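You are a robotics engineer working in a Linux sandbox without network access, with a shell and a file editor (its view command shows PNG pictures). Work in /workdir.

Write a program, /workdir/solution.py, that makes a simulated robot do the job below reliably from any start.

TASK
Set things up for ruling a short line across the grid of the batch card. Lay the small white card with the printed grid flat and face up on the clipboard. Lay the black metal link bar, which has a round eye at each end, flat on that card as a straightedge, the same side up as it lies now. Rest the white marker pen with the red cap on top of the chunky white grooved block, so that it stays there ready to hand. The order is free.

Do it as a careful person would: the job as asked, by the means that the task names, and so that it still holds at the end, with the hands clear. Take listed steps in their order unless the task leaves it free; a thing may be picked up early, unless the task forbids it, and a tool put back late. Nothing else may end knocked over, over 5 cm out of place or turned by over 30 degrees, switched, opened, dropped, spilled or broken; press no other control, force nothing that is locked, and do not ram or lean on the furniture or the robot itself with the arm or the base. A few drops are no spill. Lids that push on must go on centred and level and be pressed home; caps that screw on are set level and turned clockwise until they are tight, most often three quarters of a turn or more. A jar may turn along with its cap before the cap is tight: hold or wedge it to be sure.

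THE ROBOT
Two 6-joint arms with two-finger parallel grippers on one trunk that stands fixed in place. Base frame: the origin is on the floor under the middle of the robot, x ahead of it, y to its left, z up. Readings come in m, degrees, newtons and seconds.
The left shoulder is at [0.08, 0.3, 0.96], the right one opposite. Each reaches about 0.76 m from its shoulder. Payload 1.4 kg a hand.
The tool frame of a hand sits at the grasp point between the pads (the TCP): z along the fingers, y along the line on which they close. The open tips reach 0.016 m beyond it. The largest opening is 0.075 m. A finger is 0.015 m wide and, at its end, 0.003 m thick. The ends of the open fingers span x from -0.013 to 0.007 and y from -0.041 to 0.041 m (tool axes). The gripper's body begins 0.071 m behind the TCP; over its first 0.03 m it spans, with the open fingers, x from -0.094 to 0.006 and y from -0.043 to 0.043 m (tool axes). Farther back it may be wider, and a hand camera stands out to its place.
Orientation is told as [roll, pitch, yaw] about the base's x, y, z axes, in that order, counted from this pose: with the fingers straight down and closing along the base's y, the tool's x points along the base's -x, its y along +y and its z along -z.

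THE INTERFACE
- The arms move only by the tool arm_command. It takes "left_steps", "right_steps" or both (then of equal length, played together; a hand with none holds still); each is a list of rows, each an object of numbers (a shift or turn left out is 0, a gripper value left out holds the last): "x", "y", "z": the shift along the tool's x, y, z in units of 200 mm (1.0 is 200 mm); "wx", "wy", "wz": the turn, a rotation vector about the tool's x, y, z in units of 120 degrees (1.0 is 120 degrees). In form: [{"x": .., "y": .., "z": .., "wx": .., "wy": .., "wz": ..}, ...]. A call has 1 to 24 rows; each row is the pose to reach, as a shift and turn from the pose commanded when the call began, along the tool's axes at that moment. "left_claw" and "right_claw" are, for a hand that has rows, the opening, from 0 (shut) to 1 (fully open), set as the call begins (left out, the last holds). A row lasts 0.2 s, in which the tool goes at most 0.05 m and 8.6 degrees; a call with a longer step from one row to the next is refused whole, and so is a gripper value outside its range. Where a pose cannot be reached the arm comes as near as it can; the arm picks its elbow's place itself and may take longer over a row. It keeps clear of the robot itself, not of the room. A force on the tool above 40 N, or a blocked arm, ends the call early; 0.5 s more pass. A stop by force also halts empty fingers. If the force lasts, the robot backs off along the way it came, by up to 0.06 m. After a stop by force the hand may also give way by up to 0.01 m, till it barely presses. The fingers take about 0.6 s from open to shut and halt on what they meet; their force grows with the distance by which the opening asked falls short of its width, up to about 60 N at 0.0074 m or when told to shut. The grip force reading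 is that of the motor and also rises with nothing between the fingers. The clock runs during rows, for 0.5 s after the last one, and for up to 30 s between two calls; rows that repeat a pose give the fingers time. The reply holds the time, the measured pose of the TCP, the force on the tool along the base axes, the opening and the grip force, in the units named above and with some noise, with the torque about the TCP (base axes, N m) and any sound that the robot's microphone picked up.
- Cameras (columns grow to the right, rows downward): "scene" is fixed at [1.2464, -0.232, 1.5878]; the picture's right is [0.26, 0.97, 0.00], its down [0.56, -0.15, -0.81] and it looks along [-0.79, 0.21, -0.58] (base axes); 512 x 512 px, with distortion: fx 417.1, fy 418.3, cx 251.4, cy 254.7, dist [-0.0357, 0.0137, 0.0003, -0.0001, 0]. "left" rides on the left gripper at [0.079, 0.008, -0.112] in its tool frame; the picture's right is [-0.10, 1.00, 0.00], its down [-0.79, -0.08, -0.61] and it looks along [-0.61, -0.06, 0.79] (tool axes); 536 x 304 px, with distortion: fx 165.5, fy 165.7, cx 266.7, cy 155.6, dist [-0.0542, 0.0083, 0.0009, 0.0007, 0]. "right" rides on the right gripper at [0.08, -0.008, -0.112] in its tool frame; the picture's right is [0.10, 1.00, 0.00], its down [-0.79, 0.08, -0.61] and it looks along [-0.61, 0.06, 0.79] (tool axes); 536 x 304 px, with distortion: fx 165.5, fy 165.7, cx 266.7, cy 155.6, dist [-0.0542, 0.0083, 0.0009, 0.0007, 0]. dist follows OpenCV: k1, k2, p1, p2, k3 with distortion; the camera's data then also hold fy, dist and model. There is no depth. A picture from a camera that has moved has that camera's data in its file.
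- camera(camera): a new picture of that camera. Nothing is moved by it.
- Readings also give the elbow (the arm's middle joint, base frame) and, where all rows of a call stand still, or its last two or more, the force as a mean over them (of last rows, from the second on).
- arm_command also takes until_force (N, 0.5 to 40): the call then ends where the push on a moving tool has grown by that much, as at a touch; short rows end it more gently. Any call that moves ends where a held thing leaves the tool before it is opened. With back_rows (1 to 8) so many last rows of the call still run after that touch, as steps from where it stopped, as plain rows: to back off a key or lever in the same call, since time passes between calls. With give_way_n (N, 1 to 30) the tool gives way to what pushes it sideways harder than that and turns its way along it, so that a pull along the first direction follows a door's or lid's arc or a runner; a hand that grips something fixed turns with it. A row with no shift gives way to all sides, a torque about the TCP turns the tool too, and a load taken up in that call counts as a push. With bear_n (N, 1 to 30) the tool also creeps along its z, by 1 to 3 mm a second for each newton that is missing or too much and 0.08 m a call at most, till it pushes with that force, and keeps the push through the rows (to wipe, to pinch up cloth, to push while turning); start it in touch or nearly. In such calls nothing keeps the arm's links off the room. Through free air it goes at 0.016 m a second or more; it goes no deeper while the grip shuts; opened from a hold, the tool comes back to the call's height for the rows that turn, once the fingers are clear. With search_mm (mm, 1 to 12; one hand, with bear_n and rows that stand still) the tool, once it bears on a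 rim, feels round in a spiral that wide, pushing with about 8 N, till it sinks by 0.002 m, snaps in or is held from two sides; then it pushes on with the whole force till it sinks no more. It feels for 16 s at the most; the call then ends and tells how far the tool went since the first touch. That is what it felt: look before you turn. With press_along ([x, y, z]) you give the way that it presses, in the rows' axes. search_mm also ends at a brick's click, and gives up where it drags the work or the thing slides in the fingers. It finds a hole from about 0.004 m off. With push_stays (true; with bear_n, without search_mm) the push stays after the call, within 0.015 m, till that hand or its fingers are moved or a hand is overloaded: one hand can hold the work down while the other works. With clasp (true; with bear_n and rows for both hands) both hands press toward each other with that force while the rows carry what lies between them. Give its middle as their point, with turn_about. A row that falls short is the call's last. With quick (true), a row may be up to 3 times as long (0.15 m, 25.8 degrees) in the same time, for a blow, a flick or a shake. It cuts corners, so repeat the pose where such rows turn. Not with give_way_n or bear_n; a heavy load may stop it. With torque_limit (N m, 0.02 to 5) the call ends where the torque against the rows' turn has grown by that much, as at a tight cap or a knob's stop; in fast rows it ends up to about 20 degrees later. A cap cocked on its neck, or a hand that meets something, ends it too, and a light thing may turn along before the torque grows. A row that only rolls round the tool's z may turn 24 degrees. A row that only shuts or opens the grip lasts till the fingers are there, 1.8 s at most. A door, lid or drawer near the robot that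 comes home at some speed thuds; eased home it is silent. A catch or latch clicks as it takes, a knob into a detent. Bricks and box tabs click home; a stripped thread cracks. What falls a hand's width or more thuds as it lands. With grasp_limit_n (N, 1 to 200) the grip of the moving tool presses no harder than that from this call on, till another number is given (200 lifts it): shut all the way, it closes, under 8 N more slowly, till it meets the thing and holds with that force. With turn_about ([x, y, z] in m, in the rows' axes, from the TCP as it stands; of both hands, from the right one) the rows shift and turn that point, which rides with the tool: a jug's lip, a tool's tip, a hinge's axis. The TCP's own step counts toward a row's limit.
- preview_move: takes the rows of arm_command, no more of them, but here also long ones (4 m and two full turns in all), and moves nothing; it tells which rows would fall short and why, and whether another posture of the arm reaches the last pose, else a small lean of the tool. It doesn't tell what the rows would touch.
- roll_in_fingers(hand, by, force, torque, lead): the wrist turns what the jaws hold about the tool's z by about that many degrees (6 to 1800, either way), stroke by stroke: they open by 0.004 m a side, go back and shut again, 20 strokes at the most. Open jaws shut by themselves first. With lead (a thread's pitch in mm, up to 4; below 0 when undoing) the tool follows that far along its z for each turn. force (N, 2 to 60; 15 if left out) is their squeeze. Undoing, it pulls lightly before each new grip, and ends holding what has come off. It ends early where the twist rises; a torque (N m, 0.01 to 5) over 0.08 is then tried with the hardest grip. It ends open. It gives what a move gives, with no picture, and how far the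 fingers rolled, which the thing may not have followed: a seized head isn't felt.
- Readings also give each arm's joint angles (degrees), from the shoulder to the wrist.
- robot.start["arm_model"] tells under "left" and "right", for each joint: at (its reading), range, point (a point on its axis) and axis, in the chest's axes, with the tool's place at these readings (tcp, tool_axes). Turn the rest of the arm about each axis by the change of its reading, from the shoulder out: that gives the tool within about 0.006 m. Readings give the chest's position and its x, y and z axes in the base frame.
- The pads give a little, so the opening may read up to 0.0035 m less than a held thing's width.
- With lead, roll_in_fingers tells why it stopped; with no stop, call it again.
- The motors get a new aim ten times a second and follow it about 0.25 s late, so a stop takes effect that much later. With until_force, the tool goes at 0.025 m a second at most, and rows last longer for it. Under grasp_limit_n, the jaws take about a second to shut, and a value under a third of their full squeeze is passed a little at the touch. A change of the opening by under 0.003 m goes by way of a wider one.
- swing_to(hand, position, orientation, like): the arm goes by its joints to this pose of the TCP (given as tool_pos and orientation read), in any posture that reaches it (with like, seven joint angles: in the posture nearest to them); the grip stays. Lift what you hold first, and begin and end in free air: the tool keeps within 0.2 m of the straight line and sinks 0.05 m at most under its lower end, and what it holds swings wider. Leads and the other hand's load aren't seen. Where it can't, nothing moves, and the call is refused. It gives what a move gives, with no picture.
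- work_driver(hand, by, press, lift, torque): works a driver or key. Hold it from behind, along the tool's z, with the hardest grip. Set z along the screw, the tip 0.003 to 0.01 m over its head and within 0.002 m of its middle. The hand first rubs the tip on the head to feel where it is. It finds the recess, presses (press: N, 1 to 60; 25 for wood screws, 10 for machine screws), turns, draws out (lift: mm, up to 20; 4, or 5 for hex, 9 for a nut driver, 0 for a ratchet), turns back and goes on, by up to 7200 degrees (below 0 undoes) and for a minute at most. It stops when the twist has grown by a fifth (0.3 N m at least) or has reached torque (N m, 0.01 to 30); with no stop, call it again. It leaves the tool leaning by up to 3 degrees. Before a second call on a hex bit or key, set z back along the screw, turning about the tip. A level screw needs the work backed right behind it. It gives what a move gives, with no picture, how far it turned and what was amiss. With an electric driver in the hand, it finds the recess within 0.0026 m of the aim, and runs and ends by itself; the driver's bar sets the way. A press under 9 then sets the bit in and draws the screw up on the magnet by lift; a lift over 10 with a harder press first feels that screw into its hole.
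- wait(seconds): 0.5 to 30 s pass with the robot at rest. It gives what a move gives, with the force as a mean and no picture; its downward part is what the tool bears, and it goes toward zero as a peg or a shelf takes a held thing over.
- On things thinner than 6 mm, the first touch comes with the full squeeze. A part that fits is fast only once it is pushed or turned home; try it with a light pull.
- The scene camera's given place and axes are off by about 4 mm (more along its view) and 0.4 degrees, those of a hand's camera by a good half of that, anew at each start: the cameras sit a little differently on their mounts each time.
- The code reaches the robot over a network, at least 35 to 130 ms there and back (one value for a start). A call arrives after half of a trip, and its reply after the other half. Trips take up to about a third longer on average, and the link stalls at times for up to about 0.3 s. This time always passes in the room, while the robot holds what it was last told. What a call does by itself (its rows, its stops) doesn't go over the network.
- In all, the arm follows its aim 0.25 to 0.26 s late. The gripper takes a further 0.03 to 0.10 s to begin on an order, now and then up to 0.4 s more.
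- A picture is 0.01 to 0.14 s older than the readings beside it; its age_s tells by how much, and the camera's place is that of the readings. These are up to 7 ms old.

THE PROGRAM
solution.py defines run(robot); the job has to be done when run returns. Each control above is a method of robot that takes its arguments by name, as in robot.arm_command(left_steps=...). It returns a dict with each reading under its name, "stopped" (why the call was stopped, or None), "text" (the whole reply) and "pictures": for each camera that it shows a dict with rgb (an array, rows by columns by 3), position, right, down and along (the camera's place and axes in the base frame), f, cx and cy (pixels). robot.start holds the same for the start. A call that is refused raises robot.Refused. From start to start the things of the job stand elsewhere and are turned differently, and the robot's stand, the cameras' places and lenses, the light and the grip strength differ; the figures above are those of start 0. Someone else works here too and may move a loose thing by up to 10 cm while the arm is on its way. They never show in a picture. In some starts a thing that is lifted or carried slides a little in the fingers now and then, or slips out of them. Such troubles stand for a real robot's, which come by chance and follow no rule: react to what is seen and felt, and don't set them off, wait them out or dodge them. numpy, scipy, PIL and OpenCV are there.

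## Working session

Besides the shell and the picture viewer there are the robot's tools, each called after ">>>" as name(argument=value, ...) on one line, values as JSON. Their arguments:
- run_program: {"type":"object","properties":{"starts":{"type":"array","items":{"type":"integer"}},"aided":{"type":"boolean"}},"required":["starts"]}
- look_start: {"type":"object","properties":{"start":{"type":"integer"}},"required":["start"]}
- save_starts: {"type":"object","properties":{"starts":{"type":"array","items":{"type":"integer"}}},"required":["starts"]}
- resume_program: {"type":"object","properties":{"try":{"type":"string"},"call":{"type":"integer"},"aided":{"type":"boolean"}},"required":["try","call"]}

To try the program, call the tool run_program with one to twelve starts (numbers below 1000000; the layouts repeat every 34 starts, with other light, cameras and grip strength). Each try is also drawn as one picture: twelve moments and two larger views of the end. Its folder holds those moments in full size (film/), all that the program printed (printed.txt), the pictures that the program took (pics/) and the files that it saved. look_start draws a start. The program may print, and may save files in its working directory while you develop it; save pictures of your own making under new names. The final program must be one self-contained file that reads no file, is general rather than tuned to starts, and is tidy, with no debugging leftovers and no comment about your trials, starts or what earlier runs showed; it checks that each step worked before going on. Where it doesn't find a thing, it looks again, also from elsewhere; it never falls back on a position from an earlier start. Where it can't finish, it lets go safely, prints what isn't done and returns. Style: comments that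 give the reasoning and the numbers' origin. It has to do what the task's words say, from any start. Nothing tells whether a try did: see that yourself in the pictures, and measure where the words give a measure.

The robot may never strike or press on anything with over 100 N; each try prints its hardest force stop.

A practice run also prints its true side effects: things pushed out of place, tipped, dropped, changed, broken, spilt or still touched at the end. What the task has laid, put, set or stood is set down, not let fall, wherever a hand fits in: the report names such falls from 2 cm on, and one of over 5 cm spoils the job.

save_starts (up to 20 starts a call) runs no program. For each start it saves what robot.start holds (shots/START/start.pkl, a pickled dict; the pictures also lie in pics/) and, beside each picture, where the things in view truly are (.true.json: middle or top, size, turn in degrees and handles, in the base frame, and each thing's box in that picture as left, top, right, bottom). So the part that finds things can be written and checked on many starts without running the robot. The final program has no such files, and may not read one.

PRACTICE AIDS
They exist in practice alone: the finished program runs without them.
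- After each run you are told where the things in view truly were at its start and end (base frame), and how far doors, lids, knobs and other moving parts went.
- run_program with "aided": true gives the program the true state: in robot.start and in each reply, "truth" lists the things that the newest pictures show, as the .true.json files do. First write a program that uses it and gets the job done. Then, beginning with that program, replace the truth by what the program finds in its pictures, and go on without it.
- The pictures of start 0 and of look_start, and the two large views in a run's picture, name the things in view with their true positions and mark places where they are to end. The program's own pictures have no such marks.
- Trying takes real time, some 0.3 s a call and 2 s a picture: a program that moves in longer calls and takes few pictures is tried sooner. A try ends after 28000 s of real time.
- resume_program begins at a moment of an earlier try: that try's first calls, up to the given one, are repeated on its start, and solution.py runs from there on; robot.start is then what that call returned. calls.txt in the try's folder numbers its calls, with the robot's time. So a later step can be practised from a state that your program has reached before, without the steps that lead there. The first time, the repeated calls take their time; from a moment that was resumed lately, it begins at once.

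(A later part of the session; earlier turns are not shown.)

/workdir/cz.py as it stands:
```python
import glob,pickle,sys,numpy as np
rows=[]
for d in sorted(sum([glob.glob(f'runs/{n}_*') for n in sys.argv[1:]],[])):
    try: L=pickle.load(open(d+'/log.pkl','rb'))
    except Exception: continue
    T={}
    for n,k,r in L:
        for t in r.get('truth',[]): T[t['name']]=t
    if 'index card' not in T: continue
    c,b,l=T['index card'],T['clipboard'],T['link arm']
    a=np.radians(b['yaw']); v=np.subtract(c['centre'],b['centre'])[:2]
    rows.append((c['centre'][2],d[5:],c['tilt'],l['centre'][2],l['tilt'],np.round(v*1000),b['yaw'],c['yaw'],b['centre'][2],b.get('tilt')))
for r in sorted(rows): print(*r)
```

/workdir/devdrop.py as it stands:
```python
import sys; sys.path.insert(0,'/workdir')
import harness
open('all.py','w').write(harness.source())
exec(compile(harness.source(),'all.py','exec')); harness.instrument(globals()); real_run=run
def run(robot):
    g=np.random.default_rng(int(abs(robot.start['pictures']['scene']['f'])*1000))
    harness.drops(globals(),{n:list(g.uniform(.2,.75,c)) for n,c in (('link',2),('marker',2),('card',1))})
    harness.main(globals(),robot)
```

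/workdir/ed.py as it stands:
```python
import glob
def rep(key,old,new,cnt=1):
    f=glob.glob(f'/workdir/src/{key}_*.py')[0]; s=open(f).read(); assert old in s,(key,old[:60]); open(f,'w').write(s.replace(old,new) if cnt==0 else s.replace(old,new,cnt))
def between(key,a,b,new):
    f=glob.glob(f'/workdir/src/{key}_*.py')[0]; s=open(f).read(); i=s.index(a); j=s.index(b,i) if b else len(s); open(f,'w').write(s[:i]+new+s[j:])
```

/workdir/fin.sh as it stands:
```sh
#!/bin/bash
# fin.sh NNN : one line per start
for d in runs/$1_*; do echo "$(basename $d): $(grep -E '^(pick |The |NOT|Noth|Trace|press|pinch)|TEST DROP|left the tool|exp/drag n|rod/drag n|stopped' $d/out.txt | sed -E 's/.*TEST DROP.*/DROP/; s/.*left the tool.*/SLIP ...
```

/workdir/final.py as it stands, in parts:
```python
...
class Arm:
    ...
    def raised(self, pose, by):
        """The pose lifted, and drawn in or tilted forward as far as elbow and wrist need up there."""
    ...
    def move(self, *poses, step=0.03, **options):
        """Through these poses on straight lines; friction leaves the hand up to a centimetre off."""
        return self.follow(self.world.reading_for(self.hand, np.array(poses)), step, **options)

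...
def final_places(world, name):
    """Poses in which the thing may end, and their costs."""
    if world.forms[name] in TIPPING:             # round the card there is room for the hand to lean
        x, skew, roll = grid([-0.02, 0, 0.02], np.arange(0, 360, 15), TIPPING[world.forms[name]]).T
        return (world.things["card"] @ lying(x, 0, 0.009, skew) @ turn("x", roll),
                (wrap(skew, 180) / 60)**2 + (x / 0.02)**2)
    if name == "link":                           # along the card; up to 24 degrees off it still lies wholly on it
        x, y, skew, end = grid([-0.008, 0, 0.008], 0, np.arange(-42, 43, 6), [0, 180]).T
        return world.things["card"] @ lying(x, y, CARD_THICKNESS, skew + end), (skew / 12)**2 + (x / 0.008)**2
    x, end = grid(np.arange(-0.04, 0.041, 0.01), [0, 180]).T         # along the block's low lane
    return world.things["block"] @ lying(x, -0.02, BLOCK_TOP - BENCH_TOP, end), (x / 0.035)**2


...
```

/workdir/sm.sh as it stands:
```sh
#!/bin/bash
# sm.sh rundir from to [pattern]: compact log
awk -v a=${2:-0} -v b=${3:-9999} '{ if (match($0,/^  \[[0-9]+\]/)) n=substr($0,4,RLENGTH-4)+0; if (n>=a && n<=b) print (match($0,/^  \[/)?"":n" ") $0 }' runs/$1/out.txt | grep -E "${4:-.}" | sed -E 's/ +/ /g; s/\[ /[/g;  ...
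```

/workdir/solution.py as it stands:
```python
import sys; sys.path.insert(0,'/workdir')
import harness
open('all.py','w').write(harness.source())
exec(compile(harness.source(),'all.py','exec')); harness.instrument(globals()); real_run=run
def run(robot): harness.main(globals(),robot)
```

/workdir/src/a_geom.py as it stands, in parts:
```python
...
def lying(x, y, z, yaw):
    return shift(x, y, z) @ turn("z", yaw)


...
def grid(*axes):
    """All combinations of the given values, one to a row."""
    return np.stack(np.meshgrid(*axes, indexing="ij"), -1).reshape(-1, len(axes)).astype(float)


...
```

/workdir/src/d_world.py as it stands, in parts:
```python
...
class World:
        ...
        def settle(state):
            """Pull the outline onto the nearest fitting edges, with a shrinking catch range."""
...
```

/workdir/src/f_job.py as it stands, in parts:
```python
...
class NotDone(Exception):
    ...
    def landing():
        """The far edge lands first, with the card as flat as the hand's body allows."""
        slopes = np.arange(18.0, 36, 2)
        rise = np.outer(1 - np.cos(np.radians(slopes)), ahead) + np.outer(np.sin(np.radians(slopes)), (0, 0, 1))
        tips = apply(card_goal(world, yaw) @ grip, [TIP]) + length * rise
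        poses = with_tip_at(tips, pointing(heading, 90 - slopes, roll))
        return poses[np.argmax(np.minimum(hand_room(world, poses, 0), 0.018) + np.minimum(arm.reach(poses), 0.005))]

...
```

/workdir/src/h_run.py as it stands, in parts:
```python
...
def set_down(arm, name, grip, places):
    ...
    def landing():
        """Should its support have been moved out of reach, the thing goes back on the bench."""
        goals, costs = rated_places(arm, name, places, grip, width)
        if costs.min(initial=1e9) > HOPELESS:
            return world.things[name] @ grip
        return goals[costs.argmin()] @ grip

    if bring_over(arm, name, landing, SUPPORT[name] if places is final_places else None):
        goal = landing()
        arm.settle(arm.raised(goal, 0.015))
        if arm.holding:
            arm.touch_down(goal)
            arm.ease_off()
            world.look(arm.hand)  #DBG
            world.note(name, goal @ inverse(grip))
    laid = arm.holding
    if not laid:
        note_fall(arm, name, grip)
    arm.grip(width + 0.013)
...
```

```bash
cd /workdir && ./sm.sh 047_start1013 80 110 'bring_over|spot card|set_down' | cut -c1-150; echo; ./sm.sh 047_start245 105 185 'pick |TRUE|spot|bring|set_down|take' | cut -c1-130
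```

```text
 [91] 173s bring_over/travel/move n15 [612 46 950] lead [3 -4 0] 0 F [-12 5 -4] w 19 15 
93 spot card ok 0.80 [605 -1 904] 144 err [2 -5] 0
 [94] 177s set_down/settle/nudge n9 [597 5 934] lead [1 -4 2] 0 F [2 0 1] w 19 15 
 [95] 178s set_down/touch_down n3 [600 2 925] lead [-2 -1 -4] 0 F [10 -4 4] w 19 15 
 [96] 179s set_down/touch_down n1 [600 2 925] lead [-4 -0 -9] 1 F [6 -3 3] w 19 15 
 [97] 180s set_down/touch_down n1 [600 2 925] lead [-6 1 -13] 2 F [7 -3 4] w 19 15 
 [98] 181s set_down/ease_off n3 [601 2 925] lead [-0 -0 -0] 0 F [6 -3 1] w 19 15 
 [99] 182s attempt/set_down/grip n4 [601 3 925] lead [-1 -1 -0] 0 F [1 0 0] w 33 0 
 [100] 185s set_down/nudge n9 [600 3 976] lead [-0 -1 -1] 0 F [-8 5 -3] w 33 0 
103 spot card ok 0.73 [606 2 904] 143 err [1 0] -1

107 TRUE marker=[0.641, 0.217, 0.969] y-175 t0
107 spot marker ok 0.71 [652 218 958] -174 err [11 1] 1
107 spot block NO 0.41 [634 247 900] -83 err [0 10] -88
108 spot block NO 0.40 [629 263 900] 171 err [-4 26] 166
111 spot block ok 0.52 [635 241 900] 7 err [1 4] 2
114 spot card ok 0.78 [580 38 904] 173 err [5 1] -0 tilt 1 z 0.907
117 spot link ok 0.84 [725 377 900] -175 err [-0 4] 0
117 pick link 5 final_places [11 -0 15] 0 51.0
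120 spot link ok 0.56 [720 380 900] -171 err [-5 7] 4
 [127] 243s pick_up/take/grip n4 [714 379 915] lead [-4 -2 -15] 2 F [0 1 1] w 20 15 
 [129] 250s bring_over/travel/move n15 [571 79 945] lead [1 0 5] 1 F [4 -2 0] w 19 14 
131 TRUE link=[0.583, 0.076, 0.933] y170 t2
131 spot card ok 0.72 [584 34 904] 174 err [9 -2] 1 tilt 1 z 0.907
 [132] 254s set_down/settle/nudge n9 [572 37 938] lead [3 -2 2] 1 F [-5 4 -2] w 19 13 
 [133] 255s set_down/settle/nudge n1 [574 35 939] lead [1 -2 1] 0 F [-10 6 -2] w 19 13 
 [134] 257s set_down/touch_down n5 [574 34 926] lead [0 -1 -5] 0 F [-4 3 0] w 19 14 
 [135] 258s set_down/touch_down n1 [576 33 926] lead [-1 0 -10] 0 F [6 -4 2] w 20 14 
 [136] 259s set_down/touch_down n1 [578 32 926] lead [-6 2 -14] 2 F [4 -2 4] w 20 14 
 [137] 260s set_down/ease_off n3 [579 32 926] lead [-0 -0 -0] 0 F [3 -2 1] w 20 14 
 [138] 261s attempt/set_down/grip n4 [579 32 926] lead [-0 -0 -0] 0 F [0 0 0] w 33 0 
 [139] 264s set_down/nudge n9 [579 33 963] lead [0 -1 12] 1 F [0 0 -2] w 33 0 
142 TRUE card=[0.577, 0.039, 0.907] y173 t1
142 TRUE link=[0.589, 0.032, 0.915] y173 t1
142 spot link ok 0.76 [599 32 904] 173 err [10 0] -0 tilt 1 z 0.915
142 pick link 0 final_places [10 -0 16] 0 42.0
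145 spot link ok 0.72 [602 33 904] 173 err [13 1] 0 tilt 1 z 0.915
 [149] 284s pick_up/take/grip n4 [594 33 927] lead [-5 2 -11] 2 F [4 -2 3] w 19 12 
 [151] 288s bring_over/travel/move n5 [575 73 940] lead [2 1 10] 1 F [7 -4 0] w 19 13 
153 TRUE card=[0.58, 0.035, 0.907] y173 t1
153 TRUE link=[0.573, 0.071, 0.928] y173 t4
153 spot card NO 0.37 [587 35 904] 172 err [7 0] -1 tilt 1 z 0.907
154 spot card NO 0.55 [669 53 904] -95 err [89 18] 92 tilt 1 z 0.907
 [155] 293s set_down/settle/nudge n7 [575 39 949] lead [1 -2 -1] 0 F [4 -1 1] w 19 13 
 [156] 295s set_down/settle/nudge n3 [573 34 939] lead [2 -1 -4] 0 F [1 0 1] w 19 13 
 [157] 296s set_down/touch_down n3 [573 35 925] lead [2 -1 -3] 0 F [-9 6 -2] w 19 13 
 [158] 297s set_down/touch_down n1 [575 34 925] lead [0 -0 -8] 0 F [0 0 2] w 19 12 
 [159] 298s set_down/touch_down n1 [578 32 925] lead [-3 2 -13] 1 F [7 -4 6] w 19 13 
 [160] 299s set_down/ease_off n3 [579 31 926] lead [-0 0 -0] 0 F [-3 2 -1] w 19 13 
 [161] 301s attempt/set_down/grip n4 [579 31 926] lead [-0 0 -0] 0 F [1 -2 2] w 32 0 
 [162] 303s set_down/nudge n9 [577 33 976] lead [0 -0 -1] 0 F [-10 8 -4] w 32 0 
165 TRUE card=[0.584, 0.033, 0.907] y173 t1
165 TRUE link=[0.576, 0.032, 0.915] y174 t1
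165 spot link ok 0.77 [585 33 904] 173 err [9 1] -1 tilt 1 z 0.915
165 spot card NO 0.36 [563 55 904] 112 err [-21 22] -61 tilt 1 z 0.907
166 spot card NO 0.53 [720 159 929] 95 err [136 126] -78 tilt 1 z 0.907
169 spot card NO 0.52 [709 -12 904] 89 err [125 -45] -84 tilt 1 z 0.907
170 spot card NO 0.57 [566 395 900] 0 err [-17 362] -173 tilt 1 z 0.907
173 spot card NO 0.51 [576 124 917] -179 err [-7 91] 8 tilt 1 z 0.907
177 spot card ok 0.64 [588 33 904] 173 err [4 0] 0 tilt 1 z 0.907
180 spot block ok 0.51 [635 243 900] 7 err [1 6] 2
183 spot marker ok 0.69 [651 218 958] -177 err [10 1] -2
183 spot block NO 0.34 [635 250 900] 1 err [1 13] -4
184 spot block ok 0.54 [636 239 900] 5 err [2 2] 0
```

```bash
cd /workdir && python - <<'E'
from ed import *
rep('h','''        goal = landing()
        arm.settle(''','''        goal = landing()
        arm.move(arm.raised(goal, 0.03), step=0.015)
        arm.settle(''')
E
```

```text
(no output)
```

>>> run_program(starts=[1016,1017,1018,1019,1020,1021,1022,1023,1024,1025,1026,1027], aided=true)

```text
start 1016: the program ran to its end; ended at 351 s after 197 calls; force stops 0; side effects: none; picture: runs/048_start1016/film.png
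truly, at the start (base frame, m): index card middle [0.624, -0.326, 0.901], turned 89.0 degrees; clipboard middle [0.686, 0.037, 0.91], turned 2.0 degrees; link arm middle [0.59, 0.372, 0.907], turned 65.0 degrees; marker pen middle [0.73, 0.342, 0.909], turned -6.0 degrees; white nest block middle [0.695, 0.254, 0.935], turned 0.0 degrees; black link arm bush middle [0.608, 0.411, 0.92], slid to 0.0 (shut 0.0, open 0.01); red tag middle [0.543, -0.045, 0.879], turned 0.0 degrees; near fixture clamp middle [0.637, -0.487, 1.013], turned to 31.0 degrees (shut 0.0, open 95.0); near fixture swing stop middle [0.77, -0.363, 1.043], turned to -90.0 degrees (shut -90.0, open 0.0); round sensor connector middle [0.785, -0.145, 0.907], turned 9.0 degrees
truly, at the end (base frame, m): index card middle [0.656, 0.054, 0.906], turned 138.0 degrees; clipboard middle [0.683, 0.035, 0.91], turned 2.0 degrees; link arm middle [0.657, 0.053, 0.914], turned -42.0 degrees; marker pen middle [0.69, 0.231, 0.968], turned 0.0 degrees; white nest block middle [0.695, 0.254, 0.935], turned 0.0 degrees; near fixture clamp middle [0.637, -0.487, 1.013], turned to 31.0 degrees (shut 0.0, open 95.0); red tag middle [0.543, -0.045, 0.879], turned 0.0 degrees
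truly, parts that move: black link arm bush slides from 0 (shut) to 10 (open) mm: 0 at the start, 0 to 0 on the way, 0 at the end; near fixture clamp turns from 0 (shut) to 95 (open) degrees: 31 at the start, 31 to 31 on the way, 31 at the end; near fixture swing stop turns from -90 (shut) to 0 (open) degrees: -90 at the start, -90 to -90 on the way, -90 at the end

start 1017: the program ran to its end; ended at 318 s after 164 calls; force stops 0; side effects: none; picture: runs/048_start1017/film.png
truly, at the start (base frame, m): index card middle [0.538, -0.38, 0.901], turned -113.0 degrees; clipboard middle [0.586, -0.063, 0.91], turned 2.0 degrees; link arm middle [0.509, 0.327, 0.907], turned -23.0 degrees; marker pen middle [0.57, 0.25, 0.909], turned 0.0 degrees; white nest block middle [0.595, 0.154, 0.935], turned 0.0 degrees; black link arm bush middle [0.549, 0.31, 0.92], slid to 0.0 (shut 0.0, open 0.01); near fixture clamp middle [0.537, -0.587, 1.013], turned to 31.0 degrees (shut 0.0, open 95.0); near fixture swing stop middle [0.67, -0.463, 1.043], turned to -90.0 degrees (shut -90.0, open 0.0); red tag middle [0.443, -0.145, 0.879], turned 0.0 degrees; sensor lead middle [0.731, -0.55, 0.931]; purple nutrunner bit middle [0.496, -0.9, 0.889], turned to 0.0 degrees (shut 0.0, open 360.0); thin grey lead middle [0.744, 0.065, 0.906]; round sensor connector middle [0.685, -0.245, 0.907], turned 9.0 degrees
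truly, at the end (base frame, m): index card middle [0.557, -0.046, 0.906], turned -30.0 degrees; clipboard middle [0.582, -0.07, 0.91], turned 2.0 degrees; link arm middle [0.559, -0.051, 0.914], turned -29.0 degrees; marker pen middle [0.593, 0.13, 0.969], turned 0.0 degrees; white nest block middle [0.595, 0.154, 0.935], turned 0.0 degrees; red tag middle [0.443, -0.145, 0.879], turned 0.0 degrees; near fixture clamp middle [0.537, -0.587, 1.013], turned to 31.0 degrees (shut 0.0, open 95.0); near fixture swing stop middle [0.67, -0.463, 1.043], turned to -90.0 degrees (shut -90.0, open 0.0); black link arm bush middle [0.597, -0.071, 0.926], slid to 0.0 (shut 0.0, open 0.01); round sensor connector middle [0.681, -0.251, 0.907], turned 10.0 degrees
truly, parts that move: black link arm bush slides from 0 (shut) to 10 (open) mm: 0 at the start, 0 to 0 on the way, 0 at the end; near fixture clamp turns from 0 (shut) to 95 (open) degrees: 31 at the start, 31 to 31 on the way, 31 at the end; near fixture swing stop turns from -90 (shut) to 0 (open) degrees: -90 at the start, -90 to -90 on the way, -90 at the end; purple nutrunner bit turns from 0 (shut) to 360 (open) degrees: 0 at the start, 0 to 0 on the way, 0 at the end

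start 1018: the program ran to its end; ended at 284 s after 156 calls; force stops 0; side effects: none; picture: runs/048_start1018/film.png
truly, at the start (base frame, m): index card middle [0.553, -0.286, 0.901], turned -9.0 degrees; clipboard middle [0.636, -0.012, 0.91], turned 2.0 degrees; link arm middle [0.596, 0.374, 0.907], turned 0.0 degrees; marker pen middle [0.62, 0.3, 0.909], turned 0.0 degrees; white nest block middle [0.614, 0.22, 0.935], turned -4.0 degrees; red tag middle [0.493, -0.095, 0.879], turned 0.0 degrees; black link arm bush middle [0.639, 0.374, 0.92], slid to 0.0 (shut 0.0, open 0.01); near fixture clamp middle [0.587, -0.537, 1.013], turned to 31.0 degrees (shut 0.0, open 95.0); round sensor connector middle [0.732, -0.176, 0.911], turned 7.0 degrees; thin grey lead middle [0.79, 0.129, 0.906]; sensor lead middle [0.781, -0.5, 0.931]
truly, at the end (base frame, m): index card middle [0.601, 0.014, 0.906], turned -18.0 degrees; clipboard middle [0.632, -0.014, 0.91], turned 2.0 degrees; link arm middle [0.611, 0.009, 0.914], turned -18.0 degrees; marker pen middle [0.614, 0.199, 0.969], turned -4.0 degrees; white nest block middle [0.614, 0.22, 0.935], turned -4.0 degrees; red tag middle [0.493, -0.095, 0.879], turned 0.0 degrees; near fixture clamp middle [0.587, -0.537, 1.013], turned to 31.0 degrees (shut 0.0, open 95.0); near fixture swing stop middle [0.72, -0.413, 1.043], turned to -90.0 degrees (shut -90.0, open 0.0)
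truly, parts that move: black link arm bush slides from 0 (shut) to 10 (open) mm: 0 at the start, 0 to 0 on the way, 0 at the end; near fixture clamp turns from 0 (shut) to 95 (open) degrees: 31 at the start, 31 to 31 on the way, 31 at the end; near fixture swing stop turns from -90 (shut) to 0 (open) degrees: -90 at the start, -90 to -90 on the way, -90 at the end

start 1019: the program ran to its end; ended at 273 s after 144 calls; force stops 0; side effects: none; picture: runs/048_start1019/film.png
truly, at the start (base frame, m): index card middle [0.633, -0.254, 0.901], turned -177.0 degrees; clipboard middle [0.686, -0.013, 0.91], turned 2.0 degrees; link arm middle [0.711, 0.375, 0.907], turned 146.0 degrees; marker pen middle [0.585, 0.332, 0.909], turned 74.0 degrees; white nest block middle [0.695, 0.204, 0.935], turned 0.0 degrees; red tag middle [0.543, -0.095, 0.879], turned 0.0 degrees; black link arm bush middle [0.675, 0.399, 0.92], slid to 0.0 (shut 0.0, open 0.01); near fixture clamp middle [0.637, -0.537, 1.013], turned to 31.0 degrees (shut 0.0, open 95.0); round sensor connector middle [0.785, -0.195, 0.907], turned 9.0 degrees; near fixture swing stop middle [0.77, -0.413, 1.043], turned to -90.0 degrees (shut -90.0, open 0.0)
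truly, at the end (base frame, m): index card middle [0.665, 0.02, 0.906], turned 169.0 degrees; clipboard middle [0.683, -0.014, 0.91], turned 3.0 degrees; link arm middle [0.667, 0.016, 0.914], turned 159.0 degrees; marker pen middle [0.694, 0.182, 0.969], turned 0.0 degrees; white nest block middle [0.695, 0.204, 0.935], turned 0.0 degrees; red tag middle [0.543, -0.095, 0.879], turned 0.0 degrees; near fixture clamp middle [0.637, -0.537, 1.013], turned to 31.0 degrees (shut 0.0, open 95.0); black link arm bush middle [0.626, 0.031, 0.927], slid to 0.0 (shut 0.0, open 0.01)
truly, parts that move: black link arm bush slides from 0 (shut) to 10 (open) mm: 0 at the start, 0 to 0 on the way, 0 at the end; near fixture clamp turns from 0 (shut) to 95 (open) degrees: 31 at the start, 31 to 31 on the way, 31 at the end; near fixture swing stop turns from -90 (shut) to 0 (open) degrees: -90 at the start, -90 to -90 on the way, -90 at the end

start 1020: the program ran to its end; ended at 287 s after 151 calls; force stops 0; side effects: none; picture: runs/048_start1020/film.png
truly, at the start (base frame, m): index card middle [0.512, -0.403, 0.901], turned -42.0 degrees; clipboard middle [0.586, -0.063, 0.91], turned 2.0 degrees; link arm middle [0.605, 0.343, 0.907], turned 4.0 degrees; marker pen middle [0.615, 0.266, 0.909], turned 173.0 degrees; white nest block middle [0.595, 0.154, 0.935], turned 0.0 degrees; near fixture clamp middle [0.537, -0.587, 1.013], turned to 31.0 degrees (shut 0.0, open 95.0); black link arm bush middle [0.648, 0.346, 0.92], slid to 0.0 (shut 0.0, open 0.01); near fixture swing stop middle [0.67, -0.463, 1.043], turned to -90.0 degrees (shut -90.0, open 0.0); red tag middle [0.443, -0.145, 0.879], turned 0.0 degrees; sensor lead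 middle [0.731, -0.55, 0.931]; thin grey lead middle [0.744, 0.065, 0.906]; purple nutrunner bit middle [0.496, -0.9, 0.889], turned to 0.0 degrees (shut 0.0, open 360.0); round sensor connector middle [0.685, -0.245, 0.907], turned 9.0 degrees
truly, at the end (base frame, m): index card middle [0.565, -0.049, 0.906], turned -38.0 degrees; clipboard middle [0.586, -0.063, 0.91], turned 2.0 degrees; link arm middle [0.568, -0.053, 0.914], turned -39.0 degrees; marker pen middle [0.597, 0.133, 0.969], turned -180.0 degrees; white nest block middle [0.595, 0.154, 0.935], turned 0.0 degrees; red tag middle [0.443, -0.145, 0.879], turned 0.0 degrees; near fixture clamp middle [0.537, -0.587, 1.013], turned to 31.0 degrees (shut 0.0, open 95.0); near fixture swing stop middle [0.67, -0.463, 1.043], turned to -90.0 degrees (shut -90.0, open 0.0); black link arm bush middle [0.602, -0.08, 0.926], slid to 0.0 (shut 0.0, open 0.01); round sensor connector middle [0.684, -0.246, 0.907], turned 10.0 degrees
truly, parts that move: near fixture clamp turns from 0 (shut) to 95 (open) degrees: 31 at the start, 31 to 31 on the way, 31 at the end; black link arm bush slides from 0 (shut) to 10 (open) mm: 0 at the start, 0 to 0 on the way, 0 at the end; near fixture swing stop turns from -90 (shut) to 0 (open) degrees: -90 at the start, -90 to -90 on the way, -90 at the end; purple nutrunner bit turns from 0 (shut) to 360 (open) degrees: 0 at the start, 0 to 0 on the way, 0 at the end

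start 1021: the program ran to its end; ended at 313 s after 158 calls; force stops 0; side effects: none; picture: runs/048_start1021/film.png
truly, at the start (base frame, m): index card middle [0.591, -0.263, 0.901], turned -143.0 degrees; clipboard middle [0.636, 0.037, 0.91], turned 2.0 degrees; link arm middle [0.666, 0.434, 0.907], turned 12.0 degrees; marker pen middle [0.57, 0.341, 0.909], turned -4.0 degrees; white nest block middle [0.645, 0.254, 0.935], turned 0.0 degrees; red tag middle [0.493, -0.045, 0.879], turned 0.0 degrees; near fixture clamp middle [0.587, -0.487, 1.013], turned to 31.0 degrees (shut 0.0, open 95.0); black link arm bush middle [0.708, 0.443, 0.92], slid to 0.0 (shut 0.0, open 0.01); near fixture swing stop middle [0.72, -0.363, 1.043], turned to -90.0 degrees (shut -90.0, open 0.0); round sensor connector middle [0.735, -0.145, 0.907], turned 9.0 degrees; sensor lead middle [0.781, -0.45, 0.931]; thin grey lead middle [0.794, 0.165, 0.906]
truly, at the end (base frame, m): index card middle [0.606, 0.047, 0.906], turned -46.0 degrees; clipboard middle [0.634, 0.035, 0.91], turned 2.0 degrees; link arm middle [0.613, 0.042, 0.914], turned -45.0 degrees; marker pen middle [0.644, 0.234, 0.969], turned 0.0 degrees; white nest block middle [0.645, 0.255, 0.935], turned 0.0 degrees; near fixture clamp middle [0.587, -0.487, 1.013], turned to 31.0 degrees (shut 0.0, open 95.0); red tag middle [0.493, -0.045, 0.879], turned 0.0 degrees; near fixture swing stop middle [0.72, -0.363, 1.043], turned to -90.0 degrees (shut -90.0, open 0.0)
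truly, parts that move: near fixture clamp turns from 0 (shut) to 95 (open) degrees: 31 at the start, 31 to 31 on the way, 31 at the end; black link arm bush slides from 0 (shut) to 10 (open) mm: 0 at the start, 0 to 0 on the way, 0 at the end; near fixture swing stop turns from -90 (shut) to 0 (open) degrees: -90 at the start, -90 to -90 on the way, -90 at the end

start 1022: the program ran to its end; ended at 328 s after 182 calls; force stops 0; side effects: none; picture: runs/048_start1022/film.png
truly, at the start (base frame, m): index card middle [0.606, -0.314, 0.901], turned 168.0 degrees; clipboard middle [0.636, -0.013, 0.91], turned 2.0 degrees; link arm middle [0.732, 0.357, 0.907], turned -155.0 degrees; marker pen middle [0.563, 0.312, 0.909], turned -176.0 degrees; white nest block middle [0.645, 0.204, 0.935], turned 0.0 degrees; red tag middle [0.493, -0.095, 0.879], turned 0.0 degrees; black link arm bush middle [0.693, 0.339, 0.92], slid to 0.0 (shut 0.0, open 0.01); near fixture clamp middle [0.587, -0.537, 1.013], turned to 31.0 degrees (shut 0.0, open 95.0); round sensor connector middle [0.735, -0.195, 0.907], turned 9.0 degrees; near fixture swing stop middle [0.72, -0.413, 1.043], turned to -90.0 degrees (shut -90.0, open 0.0); sensor lead middle [0.781, -0.5, 0.931]; thin grey lead middle [0.794, 0.115, 0.906]
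truly, at the end (base frame, m): index card middle [0.611, 0.01, 0.906], turned 160.0 degrees; clipboard middle [0.632, -0.014, 0.91], turned 2.0 degrees; link arm middle [0.602, 0.014, 0.914], turned 159.0 degrees; marker pen middle [0.647, 0.182, 0.969], turned 180.0 degrees; white nest block middle [0.645, 0.204, 0.935], turned 0.0 degrees; red tag middle [0.493, -0.095, 0.879], turned 0.0 degrees; near fixture clamp middle [0.587, -0.537, 1.013], turned to 31.0 degrees (shut 0.0, open 95.0); black link arm bush middle [0.562, 0.029, 0.927], slid to 0.0 (shut 0.0, open 0.01); near fixture swing stop middle [0.72, -0.413, 1.043], turned to -90.0 degrees (shut -90.0, open 0.0)
truly, parts that move: black link arm bush slides from 0 (shut) to 10 (open) mm: 0 at the start, 0 to 0 on the way, 0 at the end; near fixture clamp turns from 0 (shut) to 95 (open) degrees: 31 at the start, 31 to 31 on the way, 31 at the end; near fixture swing stop turns from -90 (shut) to 0 (open) degrees: -90 at the start, -90 to -90 on the way, -90 at the end

start 1023: the program ran to its end; ended at 264 s after 144 calls; force stops 0; side effects: none; picture: runs/048_start1023/film.png
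truly, at the start (base frame, m): index card middle [0.521, -0.278, 0.901], turned -53.0 degrees; clipboard middle [0.555, 0.046, 0.91], turned 179.0 degrees; link arm middle [0.627, 0.421, 0.907], turned 175.0 degrees; marker pen middle [0.507, 0.397, 0.909], turned -88.0 degrees; white nest block middle [0.542, 0.268, 0.935], turned -180.0 degrees; near fixture clamp middle [0.537, -0.487, 1.013], turned to 31.0 degrees (shut 0.0, open 95.0); black link arm bush middle [0.584, 0.425, 0.92], slid to 0.0 (shut 0.0, open 0.01); red tag middle [0.443, -0.045, 0.879], turned 0.0 degrees; near fixture swing stop middle [0.67, -0.363, 1.043], turned to -90.0 degrees (shut -90.0, open 0.0); sensor lead middle [0.731, -0.45, 0.931]; purple nutrunner bit middle [0.496, -0.8, 0.889], turned to 0.0 degrees (shut 0.0, open 360.0)
truly, at the end (base frame, m): index card middle [0.528, 0.089, 0.907], turned -26.0 degrees; clipboard middle [0.553, 0.044, 0.91], turned 179.0 degrees; link arm middle [0.532, 0.086, 0.915], turned 153.0 degrees; marker pen middle [0.532, 0.286, 0.969], turned -179.0 degrees; white nest block middle [0.542, 0.267, 0.935], turned -179.0 degrees; near fixture clamp middle [0.537, -0.487, 1.013], turned to 31.0 degrees (shut 0.0, open 95.0); black link arm bush middle [0.494, 0.106, 0.928], slid to 0.0 (shut 0.0, open 0.01); red tag middle [0.443, -0.045, 0.879], turned 0.0 degrees; near fixture swing stop middle [0.67, -0.363, 1.043], turned to -90.0 degrees (shut -90.0, open 0.0); round sensor connector middle [0.685, -0.156, 0.907], turned 1.0 degrees
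truly, parts that move: near fixture clamp turns from 0 (shut) to 95 (open) degrees: 31 at the start, 31 to 31 on the way, 31 at the end; black link arm bush slides from 0 (shut) to 10 (open) mm: 0 at the start, 0 to 0 on the way, 0 at the end; near fixture swing stop turns from -90 (shut) to 0 (open) degrees: -90 at the start, -90 to -90 on the way, -90 at the end; purple nutrunner bit turns from 0 (shut) to 360 (open) degrees: 0 at the start, 0 to 0 on the way, 0 at the end

start 1024: the program ran to its end; ended at 256 s after 141 calls; force stops 0; side effects: none; picture: runs/048_start1024/film.png
truly, at the start (base frame, m): index card middle [0.51, -0.315, 0.901], turned 5.0 degrees; clipboard middle [0.586, -0.012, 0.91], turned 2.0 degrees; link arm middle [0.557, 0.365, 0.907], turned 0.0 degrees; marker pen middle [0.517, 0.317, 0.909], turned -1.0 degrees; white nest block middle [0.559, 0.217, 0.935], turned 176.0 degrees; near fixture clamp middle [0.537, -0.537, 1.013], turned to 31.0 degrees (shut 0.0, open 95.0); black link arm bush middle [0.6, 0.365, 0.92], slid to 0.0 (shut 0.0, open 0.01); red tag middle [0.443, -0.095, 0.879], turned 0.0 degrees; near fixture swing stop middle [0.67, -0.413, 1.043], turned to -90.0 degrees (shut -90.0, open 0.0); sensor lead middle [0.731, -0.5, 0.931]
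truly, at the end (base frame, m): index card middle [0.556, 0.008, 0.906], turned -25.0 degrees; clipboard middle [0.582, -0.012, 0.91], turned 2.0 degrees; link arm middle [0.56, 0.005, 0.914], turned -25.0 degrees; marker pen middle [0.561, 0.234, 0.969], turned -4.0 degrees; white nest block middle [0.559, 0.216, 0.935], turned 176.0 degrees; red tag middle [0.443, -0.095, 0.879], turned 0.0 degrees; near fixture clamp middle [0.537, -0.537, 1.013], turned to 31.0 degrees (shut 0.0, open 95.0); near fixture swing stop middle [0.67, -0.413, 1.043], turned to -90.0 degrees (shut -90.0, open 0.0); round sensor connector middle [0.679, -0.176, 0.911], turned 8.0 degrees; black link arm bush middle [0.599, -0.013, 0.926], slid to 0.0 (shut 0.0, open 0.01)
truly, parts that move: near fixture clamp turns from 0 (shut) to 95 (open) degrees: 31 at the start, 31 to 31 on the way, 31 at the end; black link arm bush slides from 0 (shut) to 10 (open) mm: 0 at the start, 0 to 0 on the way, 0 at the end; near fixture swing stop turns from -90 (shut) to 0 (open) degrees: -90 at the start, -90 to -90 on the way, -90 at the end

start 1025: the program ran to its end; ended at 284 s after 151 calls; force stops 0; side effects: none; picture: runs/048_start1025/film.png
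truly, at the start (base frame, m): index card middle [0.515, -0.326, 0.901], turned -84.0 degrees; clipboard middle [0.561, -0.071, 0.91], turned -179.0 degrees; link arm middle [0.616, 0.334, 0.907], turned 5.0 degrees; marker pen middle [0.559, 0.255, 0.909], turned 1.0 degrees; white nest block middle [0.594, 0.166, 0.935], turned 172.0 degrees; near fixture clamp middle [0.537, -0.587, 1.013], turned to 31.0 degrees (shut 0.0, open 95.0); black link arm bush middle [0.659, 0.338, 0.92], slid to 0.0 (shut 0.0, open 0.01); near fixture swing stop middle [0.67, -0.463, 1.043], turned to -90.0 degrees (shut -90.0, open 0.0); red tag middle [0.443, -0.145, 0.879], turned 0.0 degrees; sensor lead middle [0.731, -0.55, 0.931]; round sensor connector middle [0.669, -0.253, 0.907], turned -2.0 degrees; thin grey lead middle [0.744, 0.063, 0.906]
truly, at the end (base frame, m): index card middle [0.528, -0.039, 0.907], turned -40.0 degrees; clipboard middle [0.56, -0.073, 0.91], turned -178.0 degrees; link arm middle [0.538, -0.048, 0.915], turned -40.0 degrees; marker pen middle [0.597, 0.183, 0.969], turned -7.0 degrees; white nest block middle [0.594, 0.165, 0.935], turned 172.0 degrees; red tag middle [0.443, -0.145, 0.879], turned 0.0 degrees; near fixture clamp middle [0.537, -0.587, 1.013], turned to 31.0 degrees (shut 0.0, open 95.0); black link arm bush middle [0.571, -0.075, 0.927], slid to 0.0 (shut 0.0, open 0.01); round sensor connector middle [0.669, -0.253, 0.907], turned -1.0 degrees; near fixture swing stop middle [0.67, -0.463, 1.043], turned to -90.0 degrees (shut -90.0, open 0.0)
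truly, parts that move: near fixture clamp turns from 0 (shut) to 95 (open) degrees: 31 at the start, 31 to 31 on the way, 31 at the end; black link arm bush slides from 0 (shut) to 10 (open) mm: 0 at the start, 0 to 0 on the way, 0 at the end; near fixture swing stop turns from -90 (shut) to 0 (open) degrees: -90 at the start, -90 to -90 on the way, -90 at the end

start 1026: the program ran to its end; ended at 367 s after 192 calls; force stops 0; side effects: none; picture: runs/048_start1026/film.png
truly, at the start (base frame, m): index card middle [0.557, -0.265, 0.901], turned 176.0 degrees; clipboard middle [0.585, -0.012, 0.91], turned 2.0 degrees; link arm middle [0.644, 0.381, 0.907], turned -2.0 degrees; marker pen middle [0.57, 0.3, 0.909], turned 0.0 degrees; white nest block middle [0.577, 0.224, 0.935], turned 173.0 degrees; red tag middle [0.443, -0.095, 0.879], turned 0.0 degrees; near fixture clamp middle [0.537, -0.537, 1.013], turned to 31.0 degrees (shut 0.0, open 95.0); round sensor connector middle [0.681, -0.176, 0.911], turned 7.0 degrees; near fixture swing stop middle [0.67, -0.413, 1.043], turned to -90.0 degrees (shut -90.0, open 0.0); black link arm bush middle [0.687, 0.38, 0.92], slid to 0.0 (shut 0.0, open 0.01); sensor lead middle [0.731, -0.5, 0.931]
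truly, at the end (base frame, m): index card middle [0.557, 0.013, 0.906], turned 159.0 degrees; clipboard middle [0.582, -0.011, 0.91], turned 2.0 degrees; link arm middle [0.557, 0.009, 0.914], turned -21.0 degrees; marker pen middle [0.58, 0.241, 0.969], turned -7.0 degrees; white nest block middle [0.577, 0.224, 0.935], turned 173.0 degrees; red tag middle [0.443, -0.095, 0.879], turned 0.0 degrees; near fixture clamp middle [0.537, -0.537, 1.013], turned to 31.0 degrees (shut 0.0, open 95.0); near fixture swing stop middle [0.67, -0.413, 1.043], turned to -90.0 degrees (shut -90.0, open 0.0); round sensor connector middle [0.68, -0.175, 0.911], turned 9.0 degrees; black link arm bush middle [0.598, -0.006, 0.926], slid to 0.0 (shut 0.0, open 0.01)
truly, parts that move: near fixture clamp turns from 0 (shut) to 95 (open) degrees: 31 at the start, 31 to 31 on the way, 31 at the end; near fixture swing stop turns from -90 (shut) to 0 (open) degrees: -90 at the start, -90 to -90 on the way, -90 at the end; black link arm bush slides from 0 (shut) to 10 (open) mm: 0 at the start, 0 to 0 on the way, 0 at the end

start 1027: the program ran to its end; ended at 381 s after 187 calls; force stops 0; side effects: none; picture: runs/048_start1027/film.png
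truly, at the start (base frame, m): index card middle [0.567, -0.384, 0.901], turned -160.0 degrees; clipboard middle [0.615, -0.003, 0.91], turned 1.0 degrees; link arm middle [0.726, 0.373, 0.907], turned -175.0 degrees; marker pen middle [0.637, 0.313, 0.909], turned -179.0 degrees; white nest block middle [0.634, 0.239, 0.935], turned 5.0 degrees; near fixture clamp middle [0.587, -0.537, 1.013], turned to 31.0 degrees (shut 0.0, open 95.0); black link arm bush middle [0.683, 0.369, 0.92], slid to 0.0 (shut 0.0, open 0.01); near fixture swing stop middle [0.72, -0.413, 1.043], turned to -90.0 degrees (shut -90.0, open 0.0); red tag middle [0.493, -0.095, 0.879], turned 0.0 degrees; purple nutrunner bit middle [0.546, -0.85, 0.889], turned to 0.0 degrees (shut 0.0, open 360.0); sensor lead middle [0.781, -0.5, 0.931]; thin grey lead middle [0.791, 0.12, 0.906]
truly, at the end (base frame, m): index card middle [0.583, 0.04, 0.907], turned 173.0 degrees; clipboard middle [0.613, -0.003, 0.91], turned 1.0 degrees; link arm middle [0.587, 0.034, 0.915], turned 171.0 degrees; marker pen middle [0.624, 0.218, 0.969], turned -175.0 degrees; white nest block middle [0.634, 0.239, 0.935], turned 5.0 degrees; red tag middle [0.493, -0.095, 0.879], turned 0.0 degrees; near fixture clamp middle [0.587, -0.537, 1.013], turned to 31.0 degrees (shut 0.0, open 95.0); black link arm bush middle [0.545, 0.041, 0.928], slid to 0.0 (shut 0.0, open 0.01); near fixture swing stop middle [0.72, -0.413, 1.043], turned to -90.0 degrees (shut -90.0, open 0.0); round sensor connector middle [0.714, -0.191, 0.907], turned 1.0 degrees
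truly, parts that move: near fixture clamp turns from 0 (shut) to 95 (open) degrees: 31 at the start, 31 to 31 on the way, 31 at the end; black link arm bush slides from 0 (shut) to 10 (open) mm: 0 at the start, 0 to 0 on the way, 0 at the end; near fixture swing stop turns from -90 (shut) to 0 (open) degrees: -90 at the start, -90 to -90 on the way, -90 at the end; purple nutrunner bit turns from 0 (shut) to 360 (open) degrees: 0 at the start, 0 to 0 on the way, 0 at the end
```

```bash
cd /workdir && ./fin.sh 048; python cz.py 048 | tail -4
```

```text
048_start1016: p p P l12h l1f m2f c+ l+ m+ 
048_start1017: p P l0f SLIP l0f SLIP l0f m0f c+ l+ m+ 
048_start1018: p P l0f SLIP l0f m0f c+ l+ m+ 
048_start1019: p P m1f l7f c+ m+ l+ 
048_start1020: p P l0f m0f c+ l+ m+ 
048_start1021: p P l0f m0f c+ l+ m+ 
048_start1022: p P l6f l0f m0f c+ l+ m+ 
048_start1023: p P l0f m0f m0f c+ l+ m+ 
048_start1024: p P l0f m0f c+ l+ m+ 
048_start1025: p P l0f l0f m0f c+ l+ m+ 
048_start1026: p P l0f l0f m1f c+ l+ m+ 
048_start1027: p P l6f SLIP l1f m1f c+ l+ m+ 
0.906 048_start1026 0 0.914 0 [-25.  24.] 2.0 159.0 0.91 0
0.907 048_start1023 1 0.915 1 [-25.  45.] 179.0 -26.0 0.91 1
0.907 048_start1025 1 0.915 1 [-32.  34.] -178.0 -40.0 0.91 1
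0.907 048_start1027 1 0.915 1 [-30.  43.] 1.0 173.0 0.91 1
```

```bash
cd /workdir && ./sm.sh 048_start1025 60 125 'pick |TRUE|spot (link|card)|bring|set_down|take' | cut -c1-120; ./sm.sh 048_start1022 60 145 'pick |TRUE|spot (link|card)|take' | cut -c1-120
```

```text
72 spot card ok 0.74 [532 -42 904] -40 err [4 -4] -0 tilt 1 z 0.907
75 spot link ok 0.80 [616 333 900] 5 err [0 -0] -0
75 pick link 0 final_places [1 0 16] 0 39.0
78 spot link ok 0.72 [614 332 900] 4 err [-1 -1] -1
 [84] 164s pick_up/take/grip n4 [617 339 915] lead [-1 -6 -14] 2 F [7 2 6] w 31 0 
89 TRUE link=[0.616, 0.336, 0.907] y6 t0
89 spot link ok 0.80 [616 336 900] 6 err [0 0] 0
89 pick link 0 final_places [1 0 16] 0 39.0
92 spot link ok 0.70 [614 334 900] 5 err [-1 -1] -1
 [98] 193s pick_up/take/grip n4 [619 338 915] lead [-1 -4 -14] 1 F [0 1 4] w 20 12 
 [100] 200s bring_over/travel/move n20 [503 -68 951] lead [1 -3 -0] 0 F [-6 4 -3] w 20 12 
102 TRUE link=[0.501, -0.065, 0.936] y-39 t2
102 spot card ok 0.68 [533 -42 904] -40 err [5 -4] -0 tilt 1 z 0.907
 [103] 204s set_down/move n5 [525 -39 948] lead [2 -0 1] 0 F [1 0 1] w 20 12 
 [104] 205s set_down/settle/nudge n3 [530 -40 937] lead [6 -3 -0] 1 F [-10 7 -4] w 20 12 
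 [105] 206s set_down/settle/nudge n5 [536 -44 934] lead [4 -2 0] 0 F [-3 2 -1] w 20 12 
 [106] 209s set_down/touch_down n9 [538 -46 928] lead [-0 0 -7] 0 F [1 -2 3] w 20 12 
 [107] 210s set_down/touch_down n3 [540 -47 927] lead [-3 3 -11] 1 F [4 -3 5] w 20 12 
 [108] 211s set_down/touch_down n3 [540 -47 927] lead [-5 4 -15] 2 F [4 -3 4] w 20 12 
 [109] 212s set_down/ease_off n3 [540 -48 927] lead [-0 0 -0] 0 F [6 -4 3] w 20 12 
 [110] 214s attempt/set_down/grip n4 [540 -48 927] lead [-0 0 -0] 0 F [-2 0 0] w 33 0 
 [111] 217s set_down/nudge n10 [530 -40 964] lead [-1 1 9] 0 F [-6 4 -3] w 33 0 
114 TRUE link=[0.538, -0.048, 0.915] y-40 t1
114 spot link ok 0.81 [542 -52 904] -39 err [4 -4] 1 tilt 1 z 0.915
114 spot card ok 0.63 [531 -42 904] -40 err [3 -3] -0 tilt 1 z 0.907
120 pick marker 0 final_places [-4 1 18] -10 36.0
65 TRUE clipboard=[0.632, -0.014, 0.91] y2 t0
65 TRUE card=[0.607, 0.013, 0.906] y160 t0
65 spot card ok 0.71 [608 14 904] 160 err [1 1] 0
79 spot card ok 0.79 [612 11 904] 159 err [5 -2] -1
82 spot link ok 0.74 [734 358 900] -156 err [2 1] -1
82 pick link 6 final_places [11 -3 18] -15 48.0
85 spot link ok 0.76 [729 358 900] -156 err [-2 1] -1
 [96] 181s pick_up/take/grip n4 [720 356 918] lead [-2 -1 -14] 1 F [-3 0 2] w 21 13 
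100 TRUE link=[0.624, 0.05, 0.933] y157 t9
100 spot card ok 0.79 [611 11 904] 159 err [4 -2] -1
111 TRUE link=[0.618, 0.006, 0.914] y157 t0
111 spot link ok 0.78 [624 3 904] 156 err [6 -2] -1
111 spot card NO 0.38 [610 11 904] 159 err [3 -1] -1
112 spot card ok 0.53 [606 13 904] 160 err [-0 0] -0
112 pick link 0 final_places [10 -0 16] 0 45.0
115 spot link ok 0.70 [621 1 904] 154 err [3 -5] -3
 [120] 225s pick_up/take/grip n4 [618 4 922] lead [-7 3 -12] 2 F [0 0 1] w 19 15 
124 TRUE link=[0.605, 0.053, 0.928] y161 t4
124 spot card NO 0.39 [610 12 904] 160 err [3 0] 0
125 spot card ok 0.51 [607 12 904] 158 err [0 0] -2
137 TRUE card=[0.611, 0.01, 0.906] y160 t0
137 TRUE link=[0.602, 0.014, 0.914] y159 t0
137 spot link ok 0.71 [606 13 904] 159 err [4 -1] 0
137 spot card ok 0.67 [614 9 904] 159 err [3 -1] -1
```

```bash
cd /workdir && python - <<'E'
from ed import *
rep('g','grid([-0.008, 0, 0.008], 0, np.arange(-42, 43, 6), [0, 180]).T','grid([-0.006, 0, 0.006], np.arange(-42, 43, 6), [0, 180]).T')
rep('g','x, y, skew, end = grid([-0.006','x, skew, end = grid([-0.006')
rep('g','lying(x, y, CARD_THICKNESS, skew + end), (skew / 12)**2 + (x / 0.008)**2','lying(x, 0, CARD_THICKNESS, skew + end), (skew / 12)**2 + (x / 0.004)**2')
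E
cp devdrop.py solution.py; grep -l "left the tool" runs/*/out.txt | wc -l; for f in $(grep -l "left the tool" runs/*/out.txt); do awk '/^pick /{n=$2} /^pinch/{n="card"} /left the tool/{print n}' $f; done | sort | uniq -c
```

```text
17
      1 card
     18 link
      3 marker
```

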